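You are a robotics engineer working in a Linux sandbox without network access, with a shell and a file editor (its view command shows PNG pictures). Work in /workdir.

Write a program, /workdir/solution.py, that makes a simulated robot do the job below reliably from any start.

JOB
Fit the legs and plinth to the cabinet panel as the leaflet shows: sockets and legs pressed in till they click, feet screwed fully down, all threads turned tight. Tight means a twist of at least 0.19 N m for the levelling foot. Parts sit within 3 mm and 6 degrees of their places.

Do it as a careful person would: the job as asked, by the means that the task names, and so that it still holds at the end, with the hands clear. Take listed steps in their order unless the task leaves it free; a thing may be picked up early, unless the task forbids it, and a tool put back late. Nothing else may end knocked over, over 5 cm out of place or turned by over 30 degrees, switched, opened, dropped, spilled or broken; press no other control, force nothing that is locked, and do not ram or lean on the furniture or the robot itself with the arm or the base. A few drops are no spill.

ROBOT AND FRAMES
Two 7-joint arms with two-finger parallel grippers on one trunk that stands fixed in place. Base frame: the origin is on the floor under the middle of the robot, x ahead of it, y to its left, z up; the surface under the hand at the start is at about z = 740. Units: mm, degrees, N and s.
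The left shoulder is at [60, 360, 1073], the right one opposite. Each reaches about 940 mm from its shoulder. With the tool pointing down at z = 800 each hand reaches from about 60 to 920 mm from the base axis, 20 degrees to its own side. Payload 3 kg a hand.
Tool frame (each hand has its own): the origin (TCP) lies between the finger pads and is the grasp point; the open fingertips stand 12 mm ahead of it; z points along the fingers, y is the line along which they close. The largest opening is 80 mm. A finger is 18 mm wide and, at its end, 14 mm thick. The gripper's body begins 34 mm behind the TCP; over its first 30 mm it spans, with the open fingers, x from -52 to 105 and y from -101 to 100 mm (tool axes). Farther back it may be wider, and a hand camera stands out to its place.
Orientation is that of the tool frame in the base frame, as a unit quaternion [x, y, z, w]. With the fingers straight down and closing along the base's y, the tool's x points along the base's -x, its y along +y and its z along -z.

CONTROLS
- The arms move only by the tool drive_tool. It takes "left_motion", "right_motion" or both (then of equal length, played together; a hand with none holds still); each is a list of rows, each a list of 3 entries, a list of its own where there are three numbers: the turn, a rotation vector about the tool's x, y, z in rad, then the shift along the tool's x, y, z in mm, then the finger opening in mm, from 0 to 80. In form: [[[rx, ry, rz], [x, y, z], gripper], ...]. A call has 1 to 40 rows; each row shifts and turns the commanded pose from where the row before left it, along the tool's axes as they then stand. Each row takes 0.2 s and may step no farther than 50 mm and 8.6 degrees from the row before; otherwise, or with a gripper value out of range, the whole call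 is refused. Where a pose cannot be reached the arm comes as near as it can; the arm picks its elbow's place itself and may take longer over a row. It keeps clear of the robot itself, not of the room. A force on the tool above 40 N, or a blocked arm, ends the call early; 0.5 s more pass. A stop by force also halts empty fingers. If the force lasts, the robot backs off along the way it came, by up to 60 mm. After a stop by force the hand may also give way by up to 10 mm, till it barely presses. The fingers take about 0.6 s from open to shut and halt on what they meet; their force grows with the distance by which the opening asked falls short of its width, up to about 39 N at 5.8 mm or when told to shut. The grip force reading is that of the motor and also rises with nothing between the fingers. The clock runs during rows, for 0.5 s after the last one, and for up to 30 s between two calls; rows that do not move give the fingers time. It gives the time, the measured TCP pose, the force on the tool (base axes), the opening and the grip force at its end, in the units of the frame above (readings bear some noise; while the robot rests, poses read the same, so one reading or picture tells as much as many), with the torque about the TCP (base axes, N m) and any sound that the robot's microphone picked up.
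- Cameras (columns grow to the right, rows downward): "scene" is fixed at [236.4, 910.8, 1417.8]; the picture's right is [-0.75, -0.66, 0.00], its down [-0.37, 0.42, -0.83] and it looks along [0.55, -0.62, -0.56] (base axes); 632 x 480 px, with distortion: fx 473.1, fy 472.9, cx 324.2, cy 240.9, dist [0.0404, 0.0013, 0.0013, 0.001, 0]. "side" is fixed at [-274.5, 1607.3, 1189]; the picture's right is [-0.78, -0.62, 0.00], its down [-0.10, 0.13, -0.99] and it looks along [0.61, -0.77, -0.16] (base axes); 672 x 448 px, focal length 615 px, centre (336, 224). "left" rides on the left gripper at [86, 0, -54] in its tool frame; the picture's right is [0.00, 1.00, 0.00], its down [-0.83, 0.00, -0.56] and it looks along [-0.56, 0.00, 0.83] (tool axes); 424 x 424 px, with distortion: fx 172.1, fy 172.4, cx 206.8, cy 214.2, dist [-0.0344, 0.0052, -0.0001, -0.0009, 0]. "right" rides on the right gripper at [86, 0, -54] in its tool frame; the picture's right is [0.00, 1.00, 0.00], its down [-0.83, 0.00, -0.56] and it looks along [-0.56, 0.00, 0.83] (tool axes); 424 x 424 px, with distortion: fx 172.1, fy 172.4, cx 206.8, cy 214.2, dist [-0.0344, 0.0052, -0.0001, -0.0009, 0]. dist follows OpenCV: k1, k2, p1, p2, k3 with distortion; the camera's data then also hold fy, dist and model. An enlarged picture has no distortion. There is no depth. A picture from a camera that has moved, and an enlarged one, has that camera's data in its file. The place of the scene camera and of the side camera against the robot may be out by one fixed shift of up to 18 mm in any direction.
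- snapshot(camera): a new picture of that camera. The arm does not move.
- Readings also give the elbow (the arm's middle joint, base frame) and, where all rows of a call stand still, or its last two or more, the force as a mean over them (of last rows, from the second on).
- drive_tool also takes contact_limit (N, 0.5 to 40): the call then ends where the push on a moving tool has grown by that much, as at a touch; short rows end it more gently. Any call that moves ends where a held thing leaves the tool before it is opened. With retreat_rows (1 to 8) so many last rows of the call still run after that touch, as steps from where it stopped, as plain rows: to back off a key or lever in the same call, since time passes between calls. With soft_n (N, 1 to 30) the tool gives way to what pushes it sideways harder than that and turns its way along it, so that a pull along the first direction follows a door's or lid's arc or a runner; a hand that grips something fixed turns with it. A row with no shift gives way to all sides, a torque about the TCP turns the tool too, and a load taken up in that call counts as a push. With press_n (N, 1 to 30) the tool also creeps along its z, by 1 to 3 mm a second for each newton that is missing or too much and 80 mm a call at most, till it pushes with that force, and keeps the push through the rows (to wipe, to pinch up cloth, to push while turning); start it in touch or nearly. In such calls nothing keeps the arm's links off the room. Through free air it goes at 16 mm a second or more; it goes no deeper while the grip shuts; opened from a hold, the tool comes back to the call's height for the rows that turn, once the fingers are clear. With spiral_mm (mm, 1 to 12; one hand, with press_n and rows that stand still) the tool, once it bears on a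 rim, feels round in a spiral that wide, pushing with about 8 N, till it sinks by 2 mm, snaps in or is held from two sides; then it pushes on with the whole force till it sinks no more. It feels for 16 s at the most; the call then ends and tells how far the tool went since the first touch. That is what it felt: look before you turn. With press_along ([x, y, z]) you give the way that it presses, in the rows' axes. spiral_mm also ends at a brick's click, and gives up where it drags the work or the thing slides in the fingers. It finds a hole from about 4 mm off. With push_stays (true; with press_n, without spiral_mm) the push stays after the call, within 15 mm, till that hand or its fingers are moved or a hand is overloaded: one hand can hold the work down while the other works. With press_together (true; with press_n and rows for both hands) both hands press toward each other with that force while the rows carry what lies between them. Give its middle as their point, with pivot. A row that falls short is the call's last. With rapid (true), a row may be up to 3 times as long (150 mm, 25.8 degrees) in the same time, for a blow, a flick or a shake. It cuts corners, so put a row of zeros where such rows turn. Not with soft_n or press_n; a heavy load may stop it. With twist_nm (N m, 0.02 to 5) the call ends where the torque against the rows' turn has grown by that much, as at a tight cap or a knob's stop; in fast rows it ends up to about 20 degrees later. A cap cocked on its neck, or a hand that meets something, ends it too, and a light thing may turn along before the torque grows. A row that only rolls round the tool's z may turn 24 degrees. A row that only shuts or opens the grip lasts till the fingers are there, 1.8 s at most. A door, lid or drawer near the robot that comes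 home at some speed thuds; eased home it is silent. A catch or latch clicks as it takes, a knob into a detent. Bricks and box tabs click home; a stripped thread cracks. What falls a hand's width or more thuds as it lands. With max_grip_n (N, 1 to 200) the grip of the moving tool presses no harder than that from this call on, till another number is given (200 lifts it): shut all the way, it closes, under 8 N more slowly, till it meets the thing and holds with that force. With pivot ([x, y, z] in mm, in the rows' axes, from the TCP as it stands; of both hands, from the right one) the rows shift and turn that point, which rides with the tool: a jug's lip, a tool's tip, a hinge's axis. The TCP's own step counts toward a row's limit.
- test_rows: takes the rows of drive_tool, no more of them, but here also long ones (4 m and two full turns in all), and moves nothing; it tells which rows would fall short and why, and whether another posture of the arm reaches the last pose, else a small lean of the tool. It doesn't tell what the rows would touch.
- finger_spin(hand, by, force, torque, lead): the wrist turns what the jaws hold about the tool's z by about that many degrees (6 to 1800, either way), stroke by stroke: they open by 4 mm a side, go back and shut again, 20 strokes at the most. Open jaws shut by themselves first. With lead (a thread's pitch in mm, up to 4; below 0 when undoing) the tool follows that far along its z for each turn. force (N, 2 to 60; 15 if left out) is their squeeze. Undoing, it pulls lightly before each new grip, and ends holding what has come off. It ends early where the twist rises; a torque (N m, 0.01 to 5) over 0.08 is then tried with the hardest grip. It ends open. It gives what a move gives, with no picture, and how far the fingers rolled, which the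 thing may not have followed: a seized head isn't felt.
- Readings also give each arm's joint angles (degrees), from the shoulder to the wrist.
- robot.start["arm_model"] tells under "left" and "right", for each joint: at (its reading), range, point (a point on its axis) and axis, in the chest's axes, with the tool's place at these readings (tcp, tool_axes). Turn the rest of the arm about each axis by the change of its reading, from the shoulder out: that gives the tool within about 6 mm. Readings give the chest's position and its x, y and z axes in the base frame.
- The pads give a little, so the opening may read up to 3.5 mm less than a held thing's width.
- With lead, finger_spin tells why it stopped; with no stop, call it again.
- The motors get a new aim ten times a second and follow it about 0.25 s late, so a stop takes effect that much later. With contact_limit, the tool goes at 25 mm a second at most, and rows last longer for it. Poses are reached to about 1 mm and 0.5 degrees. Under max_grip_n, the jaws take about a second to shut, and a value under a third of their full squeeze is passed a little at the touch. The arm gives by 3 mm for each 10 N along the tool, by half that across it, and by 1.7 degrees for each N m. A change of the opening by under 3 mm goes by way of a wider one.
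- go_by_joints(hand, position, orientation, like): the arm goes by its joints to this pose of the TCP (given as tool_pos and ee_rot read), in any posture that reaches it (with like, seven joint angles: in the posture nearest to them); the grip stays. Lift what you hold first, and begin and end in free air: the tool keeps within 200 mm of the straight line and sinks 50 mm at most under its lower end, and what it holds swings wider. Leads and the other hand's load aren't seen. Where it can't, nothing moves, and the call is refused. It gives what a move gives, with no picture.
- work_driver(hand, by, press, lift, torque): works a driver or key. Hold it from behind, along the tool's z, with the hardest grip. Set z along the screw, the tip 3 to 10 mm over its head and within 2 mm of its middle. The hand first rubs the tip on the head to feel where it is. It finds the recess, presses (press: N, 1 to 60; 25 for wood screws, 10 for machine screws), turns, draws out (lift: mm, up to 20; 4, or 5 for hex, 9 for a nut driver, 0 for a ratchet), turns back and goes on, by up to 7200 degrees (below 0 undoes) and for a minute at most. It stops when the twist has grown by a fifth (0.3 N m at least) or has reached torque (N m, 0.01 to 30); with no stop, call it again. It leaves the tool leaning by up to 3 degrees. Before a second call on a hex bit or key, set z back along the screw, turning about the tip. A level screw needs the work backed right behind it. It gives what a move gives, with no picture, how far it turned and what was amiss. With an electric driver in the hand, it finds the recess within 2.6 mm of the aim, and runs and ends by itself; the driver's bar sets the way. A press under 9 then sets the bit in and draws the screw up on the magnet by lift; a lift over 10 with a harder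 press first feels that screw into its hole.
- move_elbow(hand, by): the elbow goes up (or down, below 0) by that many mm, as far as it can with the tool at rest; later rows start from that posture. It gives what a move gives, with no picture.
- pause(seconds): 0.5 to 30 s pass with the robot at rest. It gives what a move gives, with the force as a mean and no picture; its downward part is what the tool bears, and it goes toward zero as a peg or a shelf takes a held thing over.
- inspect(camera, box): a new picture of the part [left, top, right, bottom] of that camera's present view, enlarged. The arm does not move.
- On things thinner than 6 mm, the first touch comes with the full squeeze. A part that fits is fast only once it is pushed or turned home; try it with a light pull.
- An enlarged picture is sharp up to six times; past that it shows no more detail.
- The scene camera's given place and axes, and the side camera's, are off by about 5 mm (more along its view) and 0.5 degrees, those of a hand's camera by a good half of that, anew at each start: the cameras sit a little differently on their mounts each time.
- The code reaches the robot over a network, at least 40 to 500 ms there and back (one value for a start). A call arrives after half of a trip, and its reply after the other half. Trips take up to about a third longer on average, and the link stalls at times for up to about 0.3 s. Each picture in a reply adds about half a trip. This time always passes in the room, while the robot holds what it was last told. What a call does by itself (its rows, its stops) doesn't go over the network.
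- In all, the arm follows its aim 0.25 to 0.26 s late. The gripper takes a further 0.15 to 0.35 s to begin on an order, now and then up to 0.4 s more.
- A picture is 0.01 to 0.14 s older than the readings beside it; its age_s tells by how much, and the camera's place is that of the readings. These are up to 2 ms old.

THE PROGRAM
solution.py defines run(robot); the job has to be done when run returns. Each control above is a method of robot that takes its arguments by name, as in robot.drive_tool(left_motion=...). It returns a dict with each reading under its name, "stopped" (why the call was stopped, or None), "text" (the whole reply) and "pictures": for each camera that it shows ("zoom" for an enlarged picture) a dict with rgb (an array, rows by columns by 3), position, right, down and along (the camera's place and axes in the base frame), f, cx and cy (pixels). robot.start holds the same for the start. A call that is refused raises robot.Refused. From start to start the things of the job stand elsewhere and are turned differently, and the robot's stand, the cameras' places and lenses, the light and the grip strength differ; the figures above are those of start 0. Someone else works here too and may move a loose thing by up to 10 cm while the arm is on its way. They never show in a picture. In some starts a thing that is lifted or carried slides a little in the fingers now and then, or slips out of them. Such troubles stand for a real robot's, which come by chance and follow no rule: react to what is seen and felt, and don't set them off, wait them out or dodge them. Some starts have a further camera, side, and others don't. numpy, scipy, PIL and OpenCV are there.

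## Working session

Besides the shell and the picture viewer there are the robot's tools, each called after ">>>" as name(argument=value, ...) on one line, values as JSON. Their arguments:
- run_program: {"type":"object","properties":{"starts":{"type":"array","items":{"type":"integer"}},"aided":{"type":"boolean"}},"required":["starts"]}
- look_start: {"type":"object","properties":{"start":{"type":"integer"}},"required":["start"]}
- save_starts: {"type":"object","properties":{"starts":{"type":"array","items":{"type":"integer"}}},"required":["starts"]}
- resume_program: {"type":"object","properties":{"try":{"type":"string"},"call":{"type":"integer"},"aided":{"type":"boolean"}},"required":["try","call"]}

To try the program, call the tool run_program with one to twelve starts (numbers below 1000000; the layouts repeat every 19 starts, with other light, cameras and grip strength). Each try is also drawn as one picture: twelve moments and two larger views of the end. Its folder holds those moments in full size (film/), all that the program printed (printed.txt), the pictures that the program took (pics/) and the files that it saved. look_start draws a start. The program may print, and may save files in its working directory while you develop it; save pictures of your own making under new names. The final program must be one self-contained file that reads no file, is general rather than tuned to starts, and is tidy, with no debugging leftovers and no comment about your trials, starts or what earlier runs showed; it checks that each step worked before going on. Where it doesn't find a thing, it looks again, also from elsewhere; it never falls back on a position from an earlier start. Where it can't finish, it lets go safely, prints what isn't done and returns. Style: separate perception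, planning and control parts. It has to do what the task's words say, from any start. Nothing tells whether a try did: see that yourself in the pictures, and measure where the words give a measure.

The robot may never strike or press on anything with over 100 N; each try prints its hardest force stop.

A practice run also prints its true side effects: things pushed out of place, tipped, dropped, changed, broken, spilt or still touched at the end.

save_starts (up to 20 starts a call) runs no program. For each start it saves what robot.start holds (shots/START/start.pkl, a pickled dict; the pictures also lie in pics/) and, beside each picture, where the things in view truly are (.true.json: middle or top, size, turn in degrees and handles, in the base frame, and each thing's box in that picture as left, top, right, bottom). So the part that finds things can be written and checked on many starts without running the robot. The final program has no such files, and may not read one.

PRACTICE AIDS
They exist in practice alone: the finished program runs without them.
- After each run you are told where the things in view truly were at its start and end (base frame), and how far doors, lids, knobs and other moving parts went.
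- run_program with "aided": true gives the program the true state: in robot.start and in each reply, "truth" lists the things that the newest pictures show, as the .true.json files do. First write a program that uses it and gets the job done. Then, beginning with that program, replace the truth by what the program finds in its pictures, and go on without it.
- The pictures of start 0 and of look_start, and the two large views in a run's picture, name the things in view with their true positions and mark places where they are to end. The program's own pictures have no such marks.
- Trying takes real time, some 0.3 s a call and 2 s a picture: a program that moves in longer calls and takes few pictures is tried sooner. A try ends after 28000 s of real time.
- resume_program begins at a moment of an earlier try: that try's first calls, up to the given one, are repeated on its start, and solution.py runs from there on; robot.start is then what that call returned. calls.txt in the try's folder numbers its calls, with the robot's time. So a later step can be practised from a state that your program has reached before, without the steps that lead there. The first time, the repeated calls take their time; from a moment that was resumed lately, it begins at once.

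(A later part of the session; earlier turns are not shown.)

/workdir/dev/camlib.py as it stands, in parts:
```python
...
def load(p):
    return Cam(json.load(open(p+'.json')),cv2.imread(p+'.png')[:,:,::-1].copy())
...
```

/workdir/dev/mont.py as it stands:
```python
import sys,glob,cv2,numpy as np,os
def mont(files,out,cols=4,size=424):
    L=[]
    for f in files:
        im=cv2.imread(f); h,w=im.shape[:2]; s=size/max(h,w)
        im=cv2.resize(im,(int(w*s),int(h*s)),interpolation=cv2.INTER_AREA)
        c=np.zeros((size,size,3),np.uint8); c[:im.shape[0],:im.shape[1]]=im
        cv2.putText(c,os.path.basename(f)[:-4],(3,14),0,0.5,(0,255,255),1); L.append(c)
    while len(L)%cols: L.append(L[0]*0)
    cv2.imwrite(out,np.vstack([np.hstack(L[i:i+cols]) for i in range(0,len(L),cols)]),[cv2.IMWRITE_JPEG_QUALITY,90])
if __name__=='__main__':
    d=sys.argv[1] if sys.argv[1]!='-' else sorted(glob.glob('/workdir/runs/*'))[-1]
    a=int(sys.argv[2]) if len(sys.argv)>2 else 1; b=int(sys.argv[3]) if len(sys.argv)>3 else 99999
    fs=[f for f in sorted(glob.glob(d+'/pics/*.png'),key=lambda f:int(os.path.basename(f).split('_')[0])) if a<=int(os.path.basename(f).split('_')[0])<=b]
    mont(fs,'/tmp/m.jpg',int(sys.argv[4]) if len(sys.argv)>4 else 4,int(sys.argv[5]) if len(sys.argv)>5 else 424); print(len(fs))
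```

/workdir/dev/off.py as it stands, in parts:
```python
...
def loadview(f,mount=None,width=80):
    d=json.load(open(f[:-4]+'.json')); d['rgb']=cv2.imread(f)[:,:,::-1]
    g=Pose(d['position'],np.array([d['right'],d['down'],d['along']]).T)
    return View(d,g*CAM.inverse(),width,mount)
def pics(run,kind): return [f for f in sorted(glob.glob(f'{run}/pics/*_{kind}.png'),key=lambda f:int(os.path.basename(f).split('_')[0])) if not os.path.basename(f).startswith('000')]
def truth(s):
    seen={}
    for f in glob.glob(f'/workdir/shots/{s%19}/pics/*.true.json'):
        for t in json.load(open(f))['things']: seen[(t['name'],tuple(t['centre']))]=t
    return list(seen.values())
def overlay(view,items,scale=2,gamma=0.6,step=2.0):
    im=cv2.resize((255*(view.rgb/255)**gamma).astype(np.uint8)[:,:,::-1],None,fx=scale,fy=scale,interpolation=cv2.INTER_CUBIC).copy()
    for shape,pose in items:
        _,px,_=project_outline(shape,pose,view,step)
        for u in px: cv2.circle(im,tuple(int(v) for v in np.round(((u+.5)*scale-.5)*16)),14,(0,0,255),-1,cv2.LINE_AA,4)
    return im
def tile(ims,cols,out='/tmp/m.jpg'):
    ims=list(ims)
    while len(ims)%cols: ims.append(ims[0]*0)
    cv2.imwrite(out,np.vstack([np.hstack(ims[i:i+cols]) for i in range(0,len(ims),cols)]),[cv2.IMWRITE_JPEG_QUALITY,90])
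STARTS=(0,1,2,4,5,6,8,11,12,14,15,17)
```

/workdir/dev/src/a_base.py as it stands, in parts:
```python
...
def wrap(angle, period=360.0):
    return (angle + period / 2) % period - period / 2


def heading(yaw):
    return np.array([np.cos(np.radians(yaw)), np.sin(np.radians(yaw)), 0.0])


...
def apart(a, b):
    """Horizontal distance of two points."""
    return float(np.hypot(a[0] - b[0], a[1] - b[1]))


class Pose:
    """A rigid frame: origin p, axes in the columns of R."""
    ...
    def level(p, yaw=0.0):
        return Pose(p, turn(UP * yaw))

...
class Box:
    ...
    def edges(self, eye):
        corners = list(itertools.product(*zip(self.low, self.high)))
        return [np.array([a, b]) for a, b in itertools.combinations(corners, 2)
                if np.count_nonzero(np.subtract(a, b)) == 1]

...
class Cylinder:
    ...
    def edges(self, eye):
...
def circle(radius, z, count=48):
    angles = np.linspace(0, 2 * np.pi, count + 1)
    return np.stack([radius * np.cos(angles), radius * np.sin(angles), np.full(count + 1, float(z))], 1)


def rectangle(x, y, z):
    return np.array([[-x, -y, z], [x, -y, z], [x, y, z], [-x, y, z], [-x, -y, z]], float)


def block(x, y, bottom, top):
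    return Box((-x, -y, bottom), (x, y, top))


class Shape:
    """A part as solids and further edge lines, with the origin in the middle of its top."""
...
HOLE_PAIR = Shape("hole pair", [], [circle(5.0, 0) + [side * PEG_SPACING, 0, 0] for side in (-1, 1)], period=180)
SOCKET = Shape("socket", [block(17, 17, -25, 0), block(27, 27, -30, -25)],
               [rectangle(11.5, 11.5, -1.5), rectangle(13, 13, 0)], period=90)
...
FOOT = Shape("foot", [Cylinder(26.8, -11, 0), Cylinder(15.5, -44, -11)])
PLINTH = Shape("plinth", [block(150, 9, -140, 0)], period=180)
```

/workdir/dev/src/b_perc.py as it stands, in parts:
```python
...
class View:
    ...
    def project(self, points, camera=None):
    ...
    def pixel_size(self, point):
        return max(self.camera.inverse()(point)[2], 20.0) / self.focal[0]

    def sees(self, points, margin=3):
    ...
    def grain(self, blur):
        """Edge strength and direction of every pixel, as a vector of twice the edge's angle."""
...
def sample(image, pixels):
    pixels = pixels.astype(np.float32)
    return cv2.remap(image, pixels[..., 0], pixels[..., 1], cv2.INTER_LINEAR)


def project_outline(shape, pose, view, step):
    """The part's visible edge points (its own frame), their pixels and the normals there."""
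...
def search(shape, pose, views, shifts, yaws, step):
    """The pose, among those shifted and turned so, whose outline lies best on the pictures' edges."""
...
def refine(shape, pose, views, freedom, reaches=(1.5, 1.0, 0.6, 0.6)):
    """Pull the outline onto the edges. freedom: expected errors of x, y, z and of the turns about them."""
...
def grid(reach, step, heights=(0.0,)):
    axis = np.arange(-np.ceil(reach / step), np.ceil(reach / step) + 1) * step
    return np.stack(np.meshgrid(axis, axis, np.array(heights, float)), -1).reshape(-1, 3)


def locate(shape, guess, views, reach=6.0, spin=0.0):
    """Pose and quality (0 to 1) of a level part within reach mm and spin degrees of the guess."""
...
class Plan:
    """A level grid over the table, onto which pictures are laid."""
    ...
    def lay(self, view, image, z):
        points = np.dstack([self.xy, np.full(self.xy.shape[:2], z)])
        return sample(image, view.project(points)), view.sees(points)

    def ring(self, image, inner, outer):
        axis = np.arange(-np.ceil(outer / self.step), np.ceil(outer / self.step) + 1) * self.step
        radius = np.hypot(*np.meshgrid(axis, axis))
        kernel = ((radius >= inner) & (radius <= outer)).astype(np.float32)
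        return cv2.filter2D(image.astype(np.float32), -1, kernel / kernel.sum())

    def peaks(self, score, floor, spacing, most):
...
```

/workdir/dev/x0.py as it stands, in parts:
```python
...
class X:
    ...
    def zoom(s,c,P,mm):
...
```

View /tmp/m.jpg

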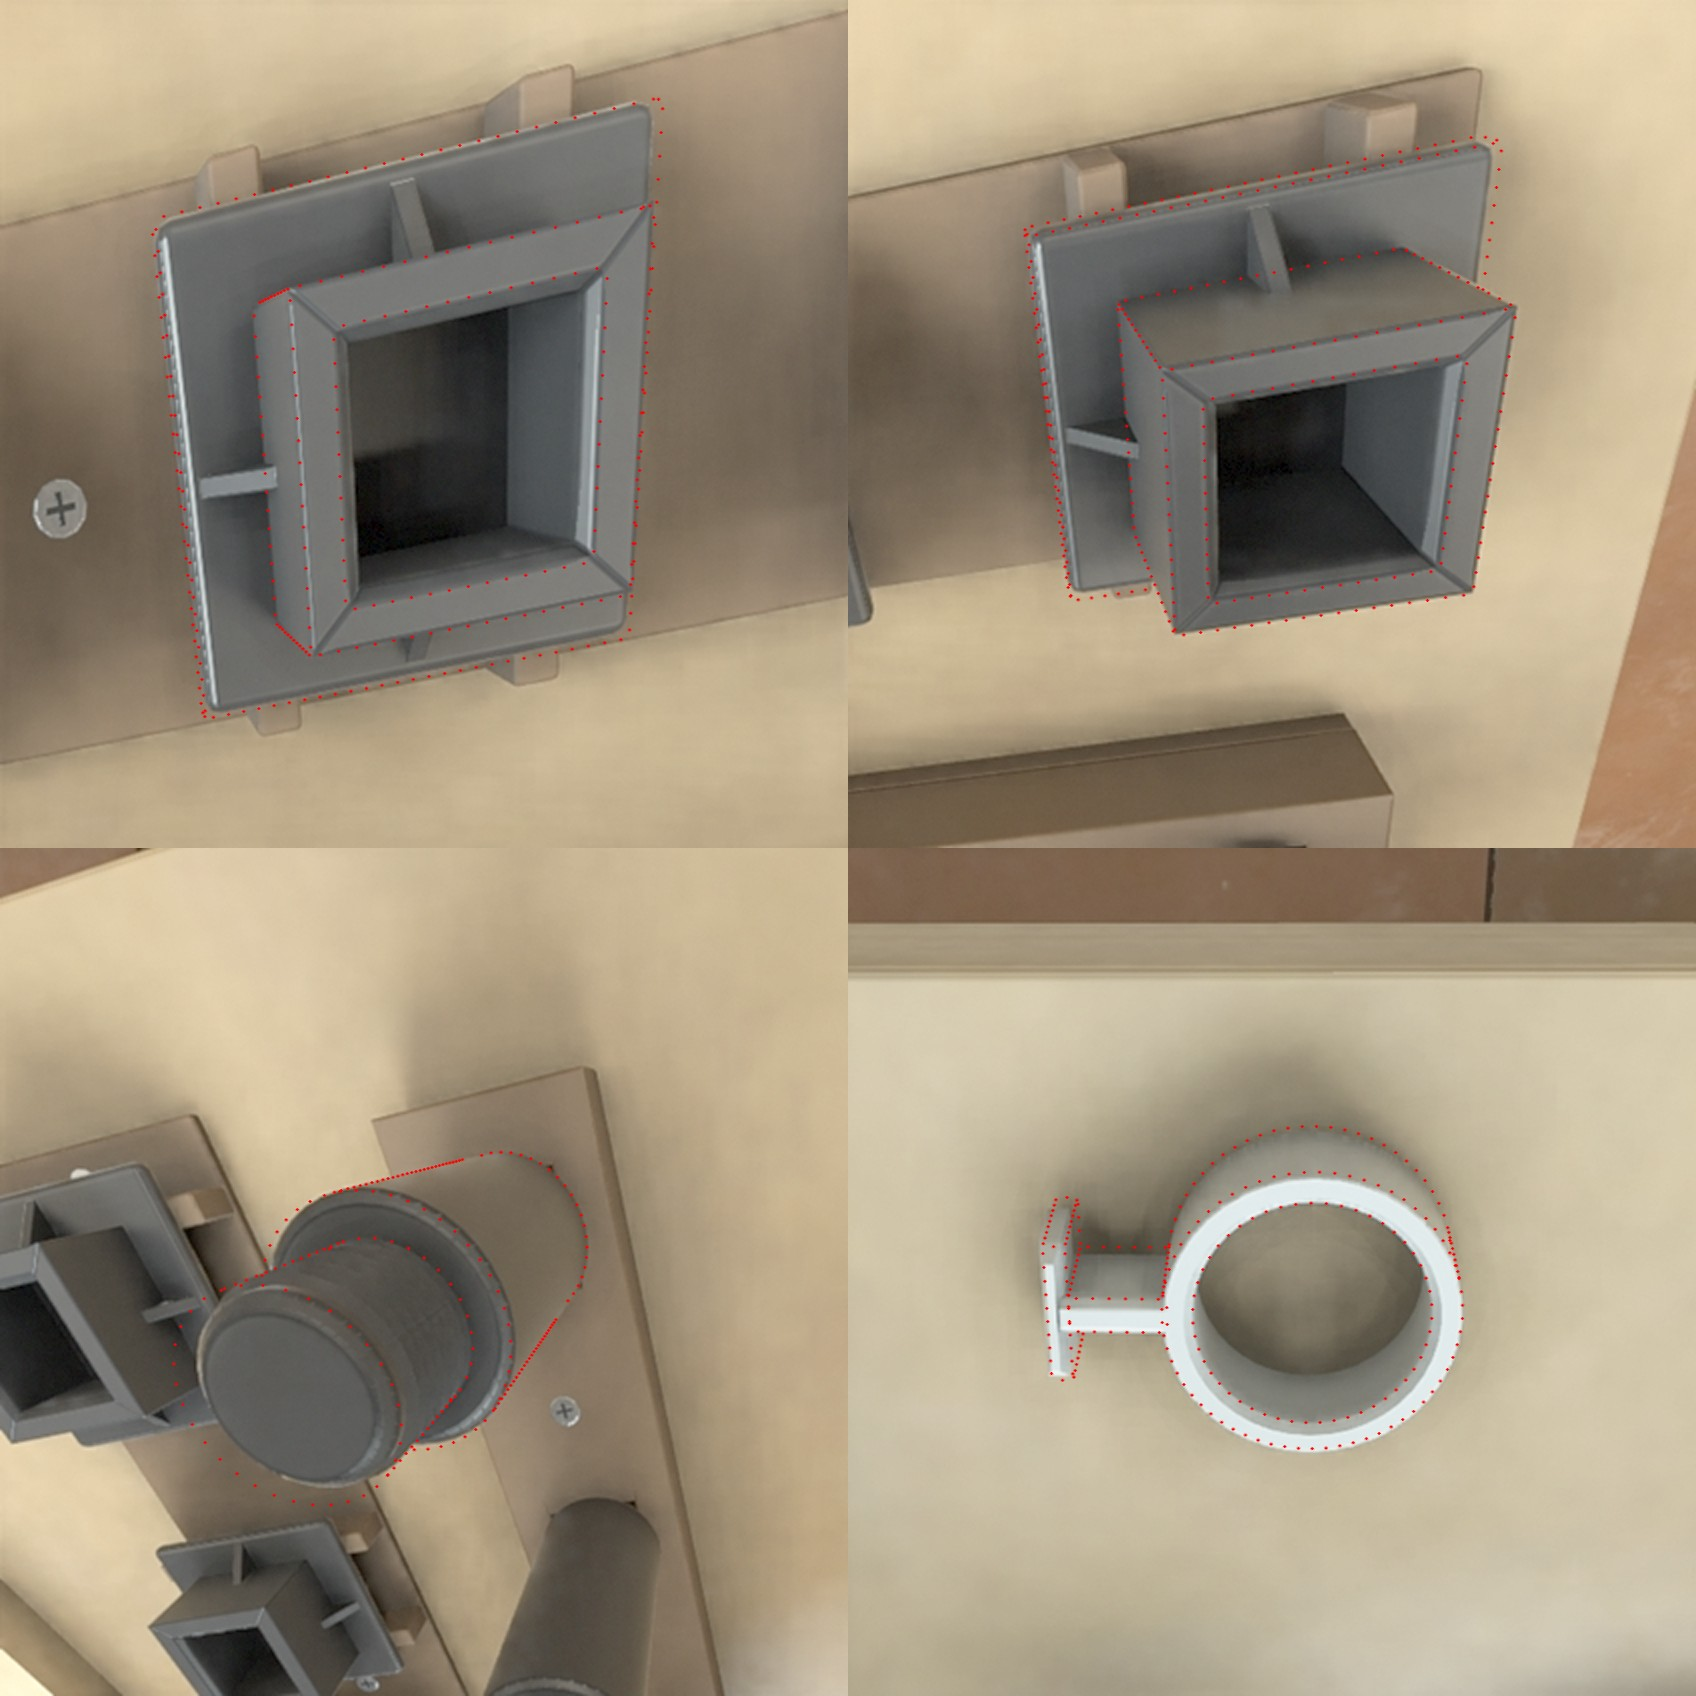

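```bash
cd /workdir; cat > dev/dims.py <<'E'
def dimfit(build,d0,data,freedom,iters=3,reach=1.0):
    """data: list of (view,pose). Gauss-Newton on the dimensions by matching nearest edges."""
    d=dict(d0); keys=list(d)
    for it in range(iters):
        sh=build(**d); data=[(v,refine(sh,p,[v],freedom,(1.0,0.6))[0]) for v,p in data]
        def score(dd):
            s=build(**dd); t=0;n=0
            for v,p in data:
                _,px,nr=project_outline(s,p,v,1.0); size=v.pixel_size(p.p)
                g=sample(v.grain(max(0.8,(0.3 if it==0 else 0.18)/size)),px[None])[0]
                t+=(g[:,0]*(nr[:,0]**2-nr[:,1]**2)+g[:,1]*2*nr[:,0]*nr[:,1]).sum(); n+=len(px)
            return t/n
        for k in keys:
            offs=np.linspace(-1,1,9)*(reach if it==0 else reach/2)
            sc=[score({**d,k:d[k]+o}) for o in offs]; d[k]=round(d[k]+offs[int(np.argmax(sc))],2)
        print(it,{k:float(v) for k,v in d.items()},round(max(sc),3))
    return d,data
E
cat > /tmp/t5.py <<'E'
exec(open('/workdir/dev/off.py').read()); exec(open('/workdir/dev/dims.py').read())
import pickle
M=pickle.load(open('/tmp/mounts.pkl','rb')); S=[];L=[];C=[];F=[]
for s in STARTS:
    Z=pics(f'runs/011_start{s}','zoom'); m=Pose(*M[s])
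    for f,sh,g,D in zip(Z,(SOCKET,SOCKET,LEG),((695,430,788),(611,430,788),(613,530,868)),(S,S,L)):
        v=loadview(f,m); p,q=locate(sh,Pose(np.add(g,(0,0,-.4))),[v],3,4 if sh.period else 0); D.append((v,p))
    T=[t for t in truth(s) if 'clip' in t['name'] or 'foot' in t['name']]
    for f in Z[3:]:
        v=loadview(f); t=min(T,key=lambda t:np.linalg.norm(v.project(np.array([*t['centre'][:2],760.]))-212))
        if 'clip' in t['name']:
            p,q=locate(CLIP,Pose.level(np.r_[t['centre'][:2],758]-8*heading(t['yaw']),t['yaw']),[v],8,8); C.append((v,refine(CLIP,p,[v],(3,3,3,0,0,5))[0]))
        else:
            p,q=locate(FOOT,Pose.level(np.r_[t['centre'][:2],784]),[v],8); F.append((v,refine(FOOT,p,[v],(3,3,3,0,0,0))[0]))
def sock(b,h,fl,ft,i,iz): return Shape('s',[block(b,b,-h,0),block(fl,fl,-h-ft,-h-.3)],[rectangle(i,i,0)])
d,S=dimfit(sock,dict(b=17,h=25,fl=26.6,ft=4,i=12,iz=0),S[::1],(3,3,0,0,0,5))
def leg(r,c,rt,sh,R,bot): return Shape('l',[Cylinder(r,-sh,-c),Cylinder(R,-bot,-sh)],[circle(rt,0)])
d2,L=dimfit(leg,dict(r=11,c=2.5,rt=9,sh=28.5,R=16,bot=103),L,(3,3,0,0,0,0),reach=1.5)
def clip(R,r,st,t0,t1,tw): return Shape('c',[Cylinder(R,-18,0),Box((R-1,-st,-18),(t0,st,0)),Box((t0,-tw,-18),(t1,tw,0))],[circle(r,0)])
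d3,C=dimfit(clip,dict(R=20.75,r=17,st=2,t0=34.5,t1=36.5,tw=10),C[::2],(3,3,0,0,0,5))
def foot(R,t,r): return Shape('f',[Cylinder(R,-t,0),Cylinder(r,-44,-t)])
d4,F=dimfit(foot,dict(R=26.8,t=10,r=15.5),F[::3],(3,3,0,0,0,0),reach=2)
print('z',np.mean([p.p[2] for v,p in C]),np.mean([p.p[2] for v,p in F]))
tile([overlay(S[3][0],[(sock(**d),S[3][1])]),overlay(L[4][0],[(leg(**d2),L[4][1])]),overlay(C[3][0],[(clip(**d3),C[3][1])],gamma=1.3),overlay(F[1][0],[(foot(**d4),F[1][1])])],2)
E
time python /tmp/t5.py
```

```text
0 {'b': 17.0, 'h': 25.5, 'fl': 26.6, 'ft': 3.25, 'i': 12.75, 'iz': -1.0} 0.6
1 {'b': 17.0, 'h': 25.62, 'fl': 26.6, 'ft': 3.25, 'i': 12.88, 'iz': -1.5} 0.554
2 {'b': 17.0, 'h': 25.62, 'fl': 26.6, 'ft': 3.25, 'i': 12.88, 'iz': -2.0} 0.557
0 {'r': 10.62, 'c': 2.88, 'rt': 8.25, 'sh': 30.0, 'R': 16.0, 'bot': 104.5} 0.516
1 {'r': 10.81, 'c': 3.07, 'rt': 8.25, 'sh': 30.56, 'R': 16.0, 'bot': 103.75} 0.489
2 {'r': 10.81, 'c': 3.26, 'rt': 8.25, 'sh': 30.75, 'R': 16.0, 'bot': 103.38} 0.493
0 {'R': 20.5, 'r': 16.75, 'st': 1.75, 't0': 34.75, 't1': 36.5, 'tw': 9.0} 0.555
1 {'R': 20.5, 'r': 16.62, 'st': 1.88, 't0': 34.75, 't1': 36.62, 'tw': 8.5} 0.539
2 {'R': 20.5, 'r': 16.62, 'st': 1.88, 't0': 34.75, 't1': 36.74, 'tw': 8.0} 0.544
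0 {'R': 26.8, 't': 10.5, 'r': 16.0} 0.69
1 {'R': 26.8, 't': 10.75, 'r': 15.75} 0.655
2 {'R': 26.8, 't': 10.5, 'r': 15.75} 0.655
z 755.7579997223196 779.3515837884391
real	1m6.145s
user	1m2.948s
sys	0m2.715s
```

View /tmp/m.jpg

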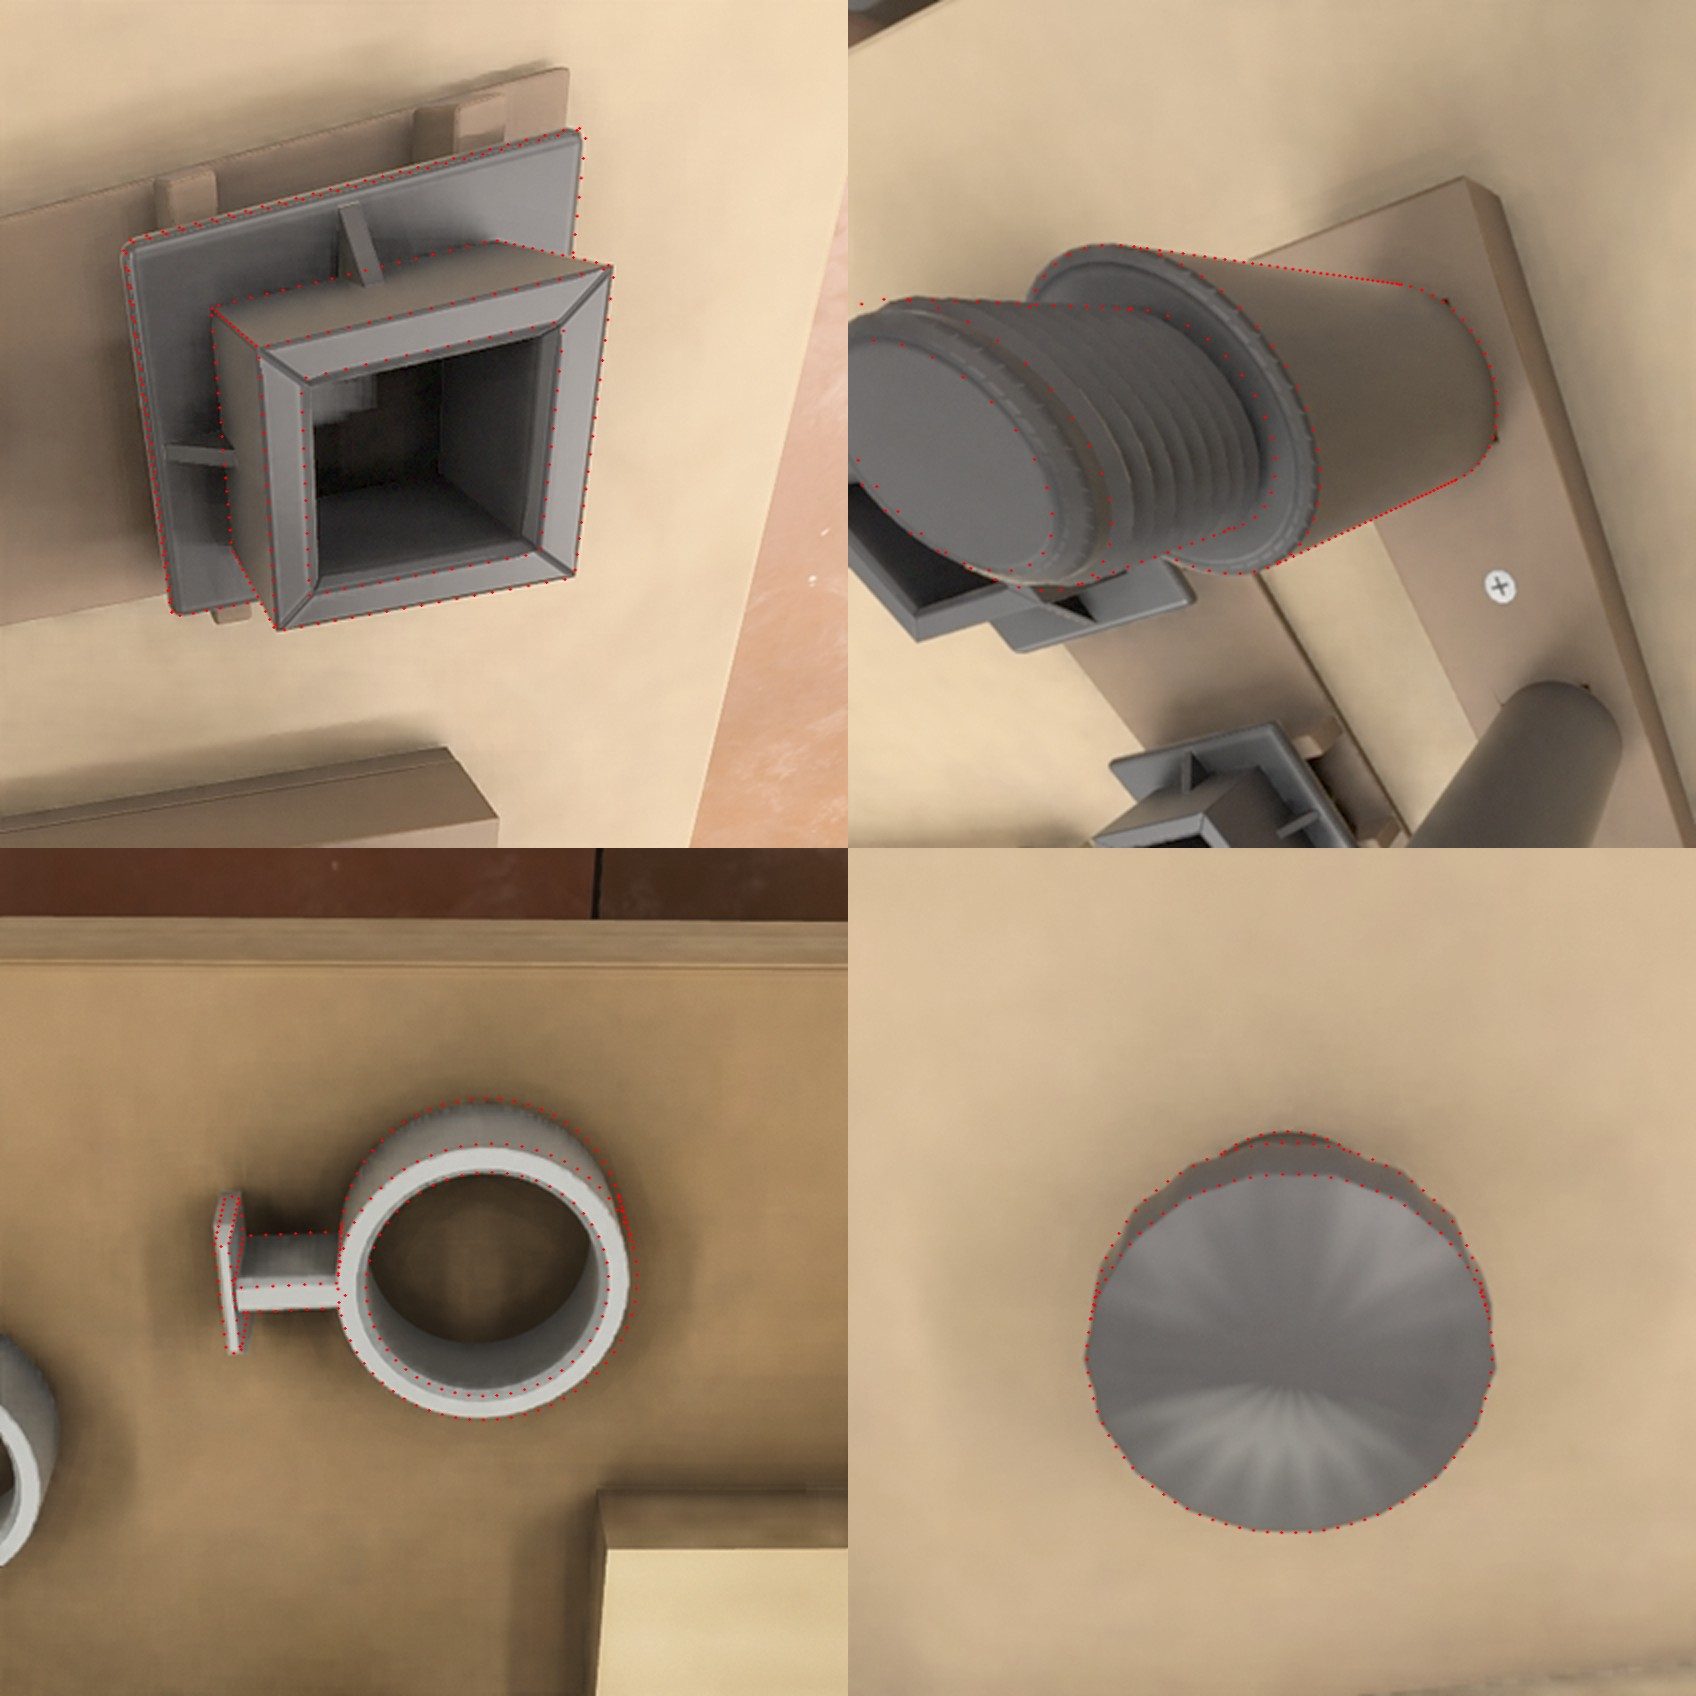

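```bash
cd /workdir; python - <<'E'
s=open('/workdir/dev/src/a_base.py').read()
a=s.index('SOCKET = Shape'); b=s.index('PLINTH = Shape')
s=s[:a]+'''SOCKET = Shape("socket", [block(17, 17, -25.6, 0), block(26.6, 26.6, -29, -25.9)],
               [rectangle(12.8, 12.8, 0), rectangle(11.5, 11.5, -3)], period=90)
LEG = Shape("leg", [Cylinder(10.8, -30, -3), Cylinder(16, -103, -30.5)], [circle(8.3, 0)])
CLIP = Shape("clip", [Cylinder(20.3, -18, 0), Box((20, -1.8, -18), (34.6, 1.8, 0)),
                      Box((34.6, -9.5, -18), (36.5, 9.5, 0))], [circle(17.2, 0)], period=360)
FOOT = Shape("foot", [Cylinder(26.3, -10.5, 0), Cylinder(15.5, -44, -10.5)])
'''+s[b:]
open('/workdir/dev/src/a_base.py','w').write(s)
E
cat > /tmp/t6.py <<'E'
exec(open('/workdir/dev/off.py').read())
ims=[]
for s in STARTS:
    V=[loadview(f) for f in pics(f'runs/011_start{s}','right')[1:]+pics(f'runs/011_start{s}','left')[:3]]
    T=truth(s); out=[]
    for v in (V[1],V[3]):
        P=Plan((560,-300),(950,650),6); w,seen=P.lay(v,v.warmth,740); l,_=P.lay(v,v.light,740)
        o=[np.median(w[seen]),np.median(l[seen])/100]
        for n,z,off in (('foot',784,0),('socket',788,15),('tube',868,0)):
            pts=np.array([[t['centre'][0],t['centre'][1]+off,z] for t in T if n in t['name']],float); pts=pts[v.sees(pts)]
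            if len(pts) and (n=='foot')==(v is V[1]): o+=[sample(v.warmth,v.project(pts)[None]).max(),sample(v.light,v.project(pts)[None]).max()/100]
        out.append(np.array(o))
    print(s,*out)
    if s in (0,5,12,14):
        for v in (V[1],V[3]):
            ims.append(cv2.cvtColor(np.clip(v.warmth*250+50,0,255).astype(np.uint8),cv2.COLOR_GRAY2BGR)[:300])
tile(ims,4)
E
python /tmp/t6.py
```

```text
0 [ 0.23  1.14 -0.11  1.5 ] [0.41 1.24 0.03 1.09 0.09 1.13]
1 [0.5  1.12 0.11 0.65] [0.48 1.31 0.12 0.83 0.11 0.95]
2 [ 0.28  1.15 -0.08  0.98] [0.42 1.23 0.07 0.83 0.05 1.  ]
4 [0.36 1.16 0.01 0.9 ] [ 0.38  1.3   0.03  0.89 -0.02  0.87]
5 [ 0.33  1.65 -0.02  1.19] [0.43 1.85 0.2  1.08 0.32 1.04]
6 [0.43 1.06 0.07 0.91] [0.45 1.3  0.05 0.77 0.05 0.8 ]
8 [ 0.39  0.82 -0.01  0.57] [0.41 0.91 0.04 0.62 0.08 0.52]
11 [0.4  1.15 0.06 0.74] [0.41 1.17 0.19 0.62 0.01 0.6 ]
12 [0.43 1.38 0.02 1.07] [0.58 1.09 0.43 0.5  0.36 0.5 ]
14 [ 0.28  1.63 -0.09  1.36] [ 0.27  1.59 -0.04  1.02 -0.02  0.81]
15 [0.41 1.94 0.11 1.58] [0.52 1.7  0.16 0.97 0.14 0.79]
17 [0.52 1.06 0.11 0.71] [0.53 1.26 0.18 0.71 0.29 0.73]
```

View /tmp/m.jpg

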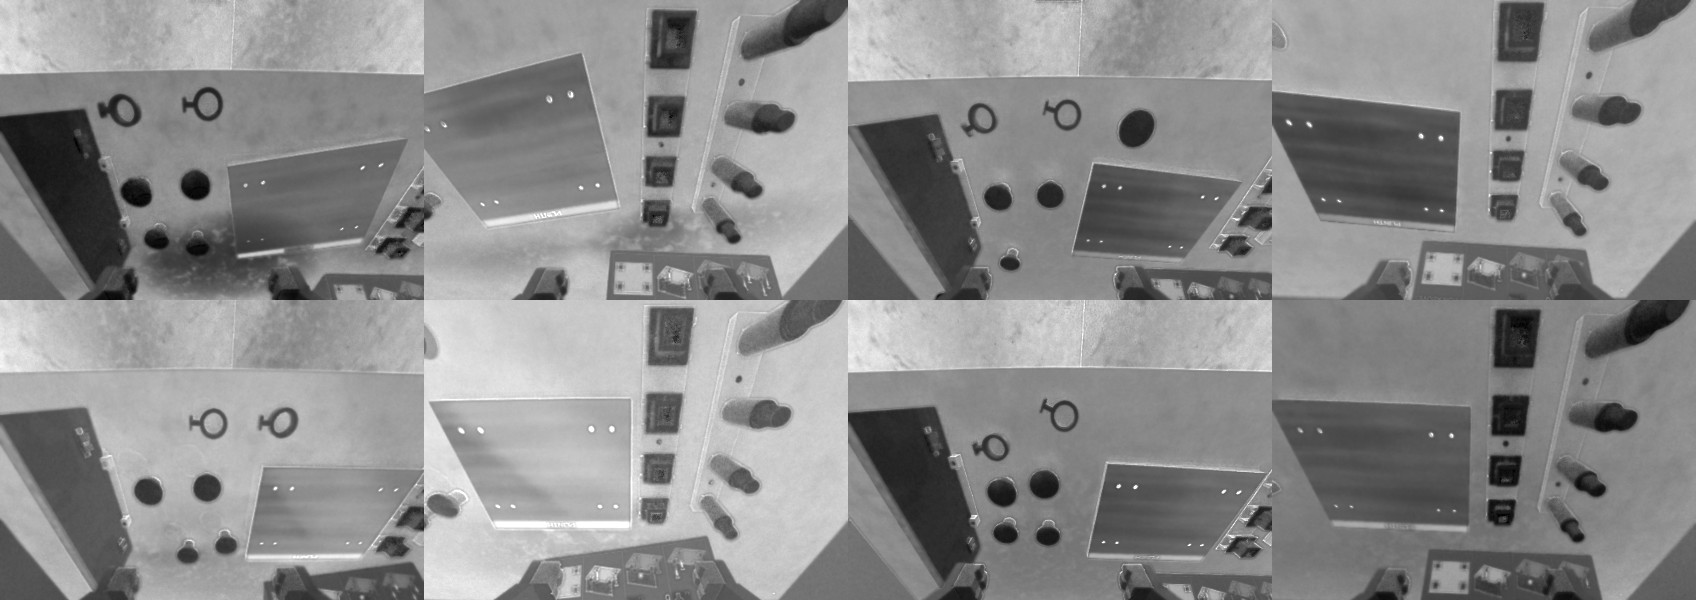

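```bash
cd /workdir; cat >> dev/src/b_perc.py <<'E'
SIGNATURES = {
    SOCKET: (-25, (0, 24), [(39, 46)]),
    LEG: (0, (0, 8), [(15, 22)]),
    CLIP: (0, (16.5, 21), [(0, 12), (25, 30)]),
    FOOT: (0, (0, 22), [(30, 36)]),
}


def grey_spots(shape, top, views, low, high):
    """Places where the pictures agree on a grey patch of the part's size against the warm wood."""
    level, patch, surrounds = SIGNATURES[shape]
    plan = Plan(np.subtract(low, 50), np.add(high, 50), 2.0)
    total, count = 0.0, 0.5
    for view in views:
        warmth, seen = plan.lay(view, view.warmth, top + level)
        contrast = np.min([plan.ring(warmth, *ring) for ring in surrounds], 0) - plan.ring(warmth, *patch)
        seen = plan.ring(seen, *surrounds[-1]) > 0.97
        total, count = total + np.tanh(contrast / 0.25) * seen, count + seen
    inside = ((plan.xy >= low) & (plan.xy <= high)).all(2)
    return plan.peaks(total / count * inside, 0.1, 25, 12)


def find_parts(tops, views, low, high):
    """(shape, pose, quality) of the parts that stand between low and high; tops gives each shape's height."""
    candidates = []
    for shape, top in tops.items():
        for xy in grey_spots(shape, top, views, low, high):
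            pose = Pose((*xy, top))
            near = sorted((view for view in views if view.sees(pose(circle(25, 0, 8))).all()),
                          key=lambda view: apart(view.camera.p, xy))[:3]
            if shape.period:
                pose, _ = search(shape, pose, near, grid(4, 2), np.arange(0, shape.period, 8.0), 2.0)
            scores = []
            for view in near:
                single, _ = search(shape, pose, [view], grid(7, 1), (0,), 1.0)
                scores.append(search(shape, single, [view], grid(1, 0.5), (-4, 0, 4) if shape.period else (0,), 1.0))
            if scores:
                fit = Pose(np.mean([found.p for found, _ in scores], 0), pose.R)
                candidates.append((shape, fit, sum(score for _, score in scores) / (len(scores) + 0.3)))
    parts = []
    for shape, pose, quality in sorted(candidates, key=lambda candidate: -candidate[2]):
        if all(apart(pose.p, other.p) > 35 for _, other, _ in parts):
            parts.append((shape, pose, quality))
    return parts


E
cat > /tmp/t7.py <<'E'
exec(open('/workdir/dev/off.py').read())
import pickle
M=pickle.load(open('/tmp/mounts.pkl','rb'))
for s in STARTS:
    V=[loadview(f) for f in pics(f'runs/011_start{s}','right')[1:]]+[loadview(f,Pose(*M[s])) for f in pics(f'runs/011_start{s}','left')[:3]]
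    T=truth(s); t0=time.time()
    parts=find_parts({SOCKET:788,LEG:868,CLIP:758,FOOT:784},V,(550,-250),(980,650))
    out={}; bad=[]
    for sh,p,q in parts:
        n={'leg':'tube'}.get(sh.name,sh.name); c=p.p+(8*heading(p.yaw) if sh is CLIP else 0)
        t=min((t for t in T if n in t['name']),key=lambda t:apart(t['centre'],c)); d=apart(t['centre'],c)
        if d<10: out.setdefault(sh.name,[]).append((q,d,abs(wrap(p.yaw-t['yaw'],sh.period)) if sh.period else 0))
        else: bad.append(f'{sh.name}{q:.2f}@{c[0]:.0f},{c[1]:.0f}')
    print(s,' '.join(f'{k}:{len(v)} q{min(a[0] for a in v):.2f} d{max(a[1] for a in v):.1f} y{max(a[2] for a in v):.0f} |' for k,v in sorted(out.items())),bad[:2],round(time.time()-t0))
E
python /tmp/t7.py
```

```text
0 clip:2 q0.49 d4.2 y3 | foot:4 q0.52 d4.7 y0 | leg:4 q0.33 d1.5 y0 | socket:4 q0.41 d0.7 y2 | ['leg0.21@776,-134', 'clip0.17@652,303'] 13
1 clip:2 q0.49 d1.8 y3 | foot:4 q0.56 d2.2 y0 | leg:4 q0.36 d1.6 y0 | socket:4 q0.41 d2.1 y0 | ['clip0.16@689,317', 'clip0.14@722,55'] 15
2 clip:2 q0.50 d3.8 y4 | foot:4 q0.57 d4.2 y0 | leg:4 q0.34 d2.4 y0 | socket:4 q0.41 d1.4 y0 | ['socket0.24@954,302', 'clip0.16@662,356'] 12
4 clip:2 q0.49 d1.4 y6 | foot:4 q0.53 d4.4 y0 | leg:4 q0.35 d1.6 y0 | socket:4 q0.42 d1.4 y0 | ['clip0.11@566,-28', 'leg0.10@661,-66'] 11
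5 clip:2 q0.52 d5.1 y5 | foot:4 q0.62 d3.0 y0 | leg:4 q0.39 d0.8 y0 | socket:4 q0.41 d1.0 y0 | ['socket0.23@691,73', 'leg0.18@820,-137'] 13
6 clip:2 q0.50 d1.4 y4 | foot:4 q0.56 d1.3 y0 | leg:4 q0.36 d0.9 y0 | socket:4 q0.43 d2.1 y0 | ['clip0.20@712,305', 'clip0.14@719,44'] 17
8 clip:2 q0.54 d1.3 y2 | foot:4 q0.54 d0.8 y0 | leg:4 q0.33 d0.6 y0 | socket:4 q0.39 d1.2 y2 | ['clip0.16@557,-134', 'clip0.11@858,334'] 14
11 clip:2 q0.51 d1.1 y5 | foot:4 q0.58 d1.9 y0 | leg:4 q0.32 d0.7 y0 | socket:4 q0.40 d1.2 y0 | ['clip0.14@642,-161', 'leg0.11@800,-140'] 13
12 clip:2 q0.50 d0.8 y3 | foot:4 q0.58 d1.6 y0 | leg:4 q0.31 d1.1 y0 | socket:4 q0.42 d1.4 y0 | ['leg0.20@600,53', 'clip0.19@704,364'] 15
14 clip:2 q0.54 d1.5 y3 | foot:4 q0.59 d1.6 y0 | leg:4 q0.40 d1.3 y0 | socket:4 q0.43 d0.9 y0 | ['leg0.21@762,-130', 'clip0.19@697,89'] 14
15 clip:2 q0.50 d2.5 y4 | foot:4 q0.58 d3.4 y0 | leg:4 q0.36 d1.6 y0 | socket:4 q0.41 d1.2 y0 | ['socket0.21@653,293', 'foot0.18@703,45'] 15
17 clip:2 q0.44 d4.1 y2 | foot:4 q0.61 d3.1 y0 | leg:4 q0.32 d1.8 y0 | socket:4 q0.38 d1.2 y8 | ['clip0.19@637,101', 'leg0.13@802,-135'] 15
```

```bash
cd /workdir; for r in 002_start0 004_start0 005_start0 006_start0 007_start9 008_start9 009_start0; do echo $r $(ls runs/$r/pics | grep png | grep -v ^000 | sed 's/.png//'); done; python - <<'E'
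import sys,glob; sys.path.insert(0,'/workdir/dev')
from mont import mont
fs=[f for r in ('007_start9','008_start9') for f in sorted(glob.glob(f'/workdir/runs/{r}/pics/*zoom.png'))]
fs=fs[:10]+sorted(glob.glob('/workdir/runs/004_start0/pics/*zoom.png'))[-10:]
mont(fs,'/tmp/m.jpg',5,360)
E
```

```text
002_start0 001_zoom 002_zoom 003_zoom 004_zoom 005_zoom 006_zoom 007_zoom 008_zoom 009_zoom 010_zoom
004_start0 011_left 012_zoom 019_left 020_zoom 021_zoom 022_zoom 026_left 028_left 034_right 035_zoom 037_right 039_zoom 040_zoom 042_right 043_zoom 046_right 047_zoom 049_right 050_zoom
005_start0 007_left 011_left 012_zoom 013_zoom 014_zoom 015_scene 022_left 023_zoom 025_scene 030_scene 031_left 032_zoom 035_left 036_scene
006_start0
007_start9 052_left 053_zoom 054_zoom 060_zoom 082_left 083_zoom 084_zoom 090_zoom
008_start9 108_side 111_zoom 112_zoom 114_zoom 115_zoom 126_left 127_zoom 134_zoom 137_zoom 143_zoom 155_left 156_zoom 163_zoom 165_zoom 171_zoom 183_left 184_zoom 185_zoom 192_zoom 195_zoom 200_zoom 205_zoom
009_start0 032_scene 033_side 037_scene 039_scene 040_scene 042_scene 043_scene 045_scene 046_scene 048_scene 049_scene 052_scenels: cannot access 'runs/006_start0/pics': No such file or directory
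```

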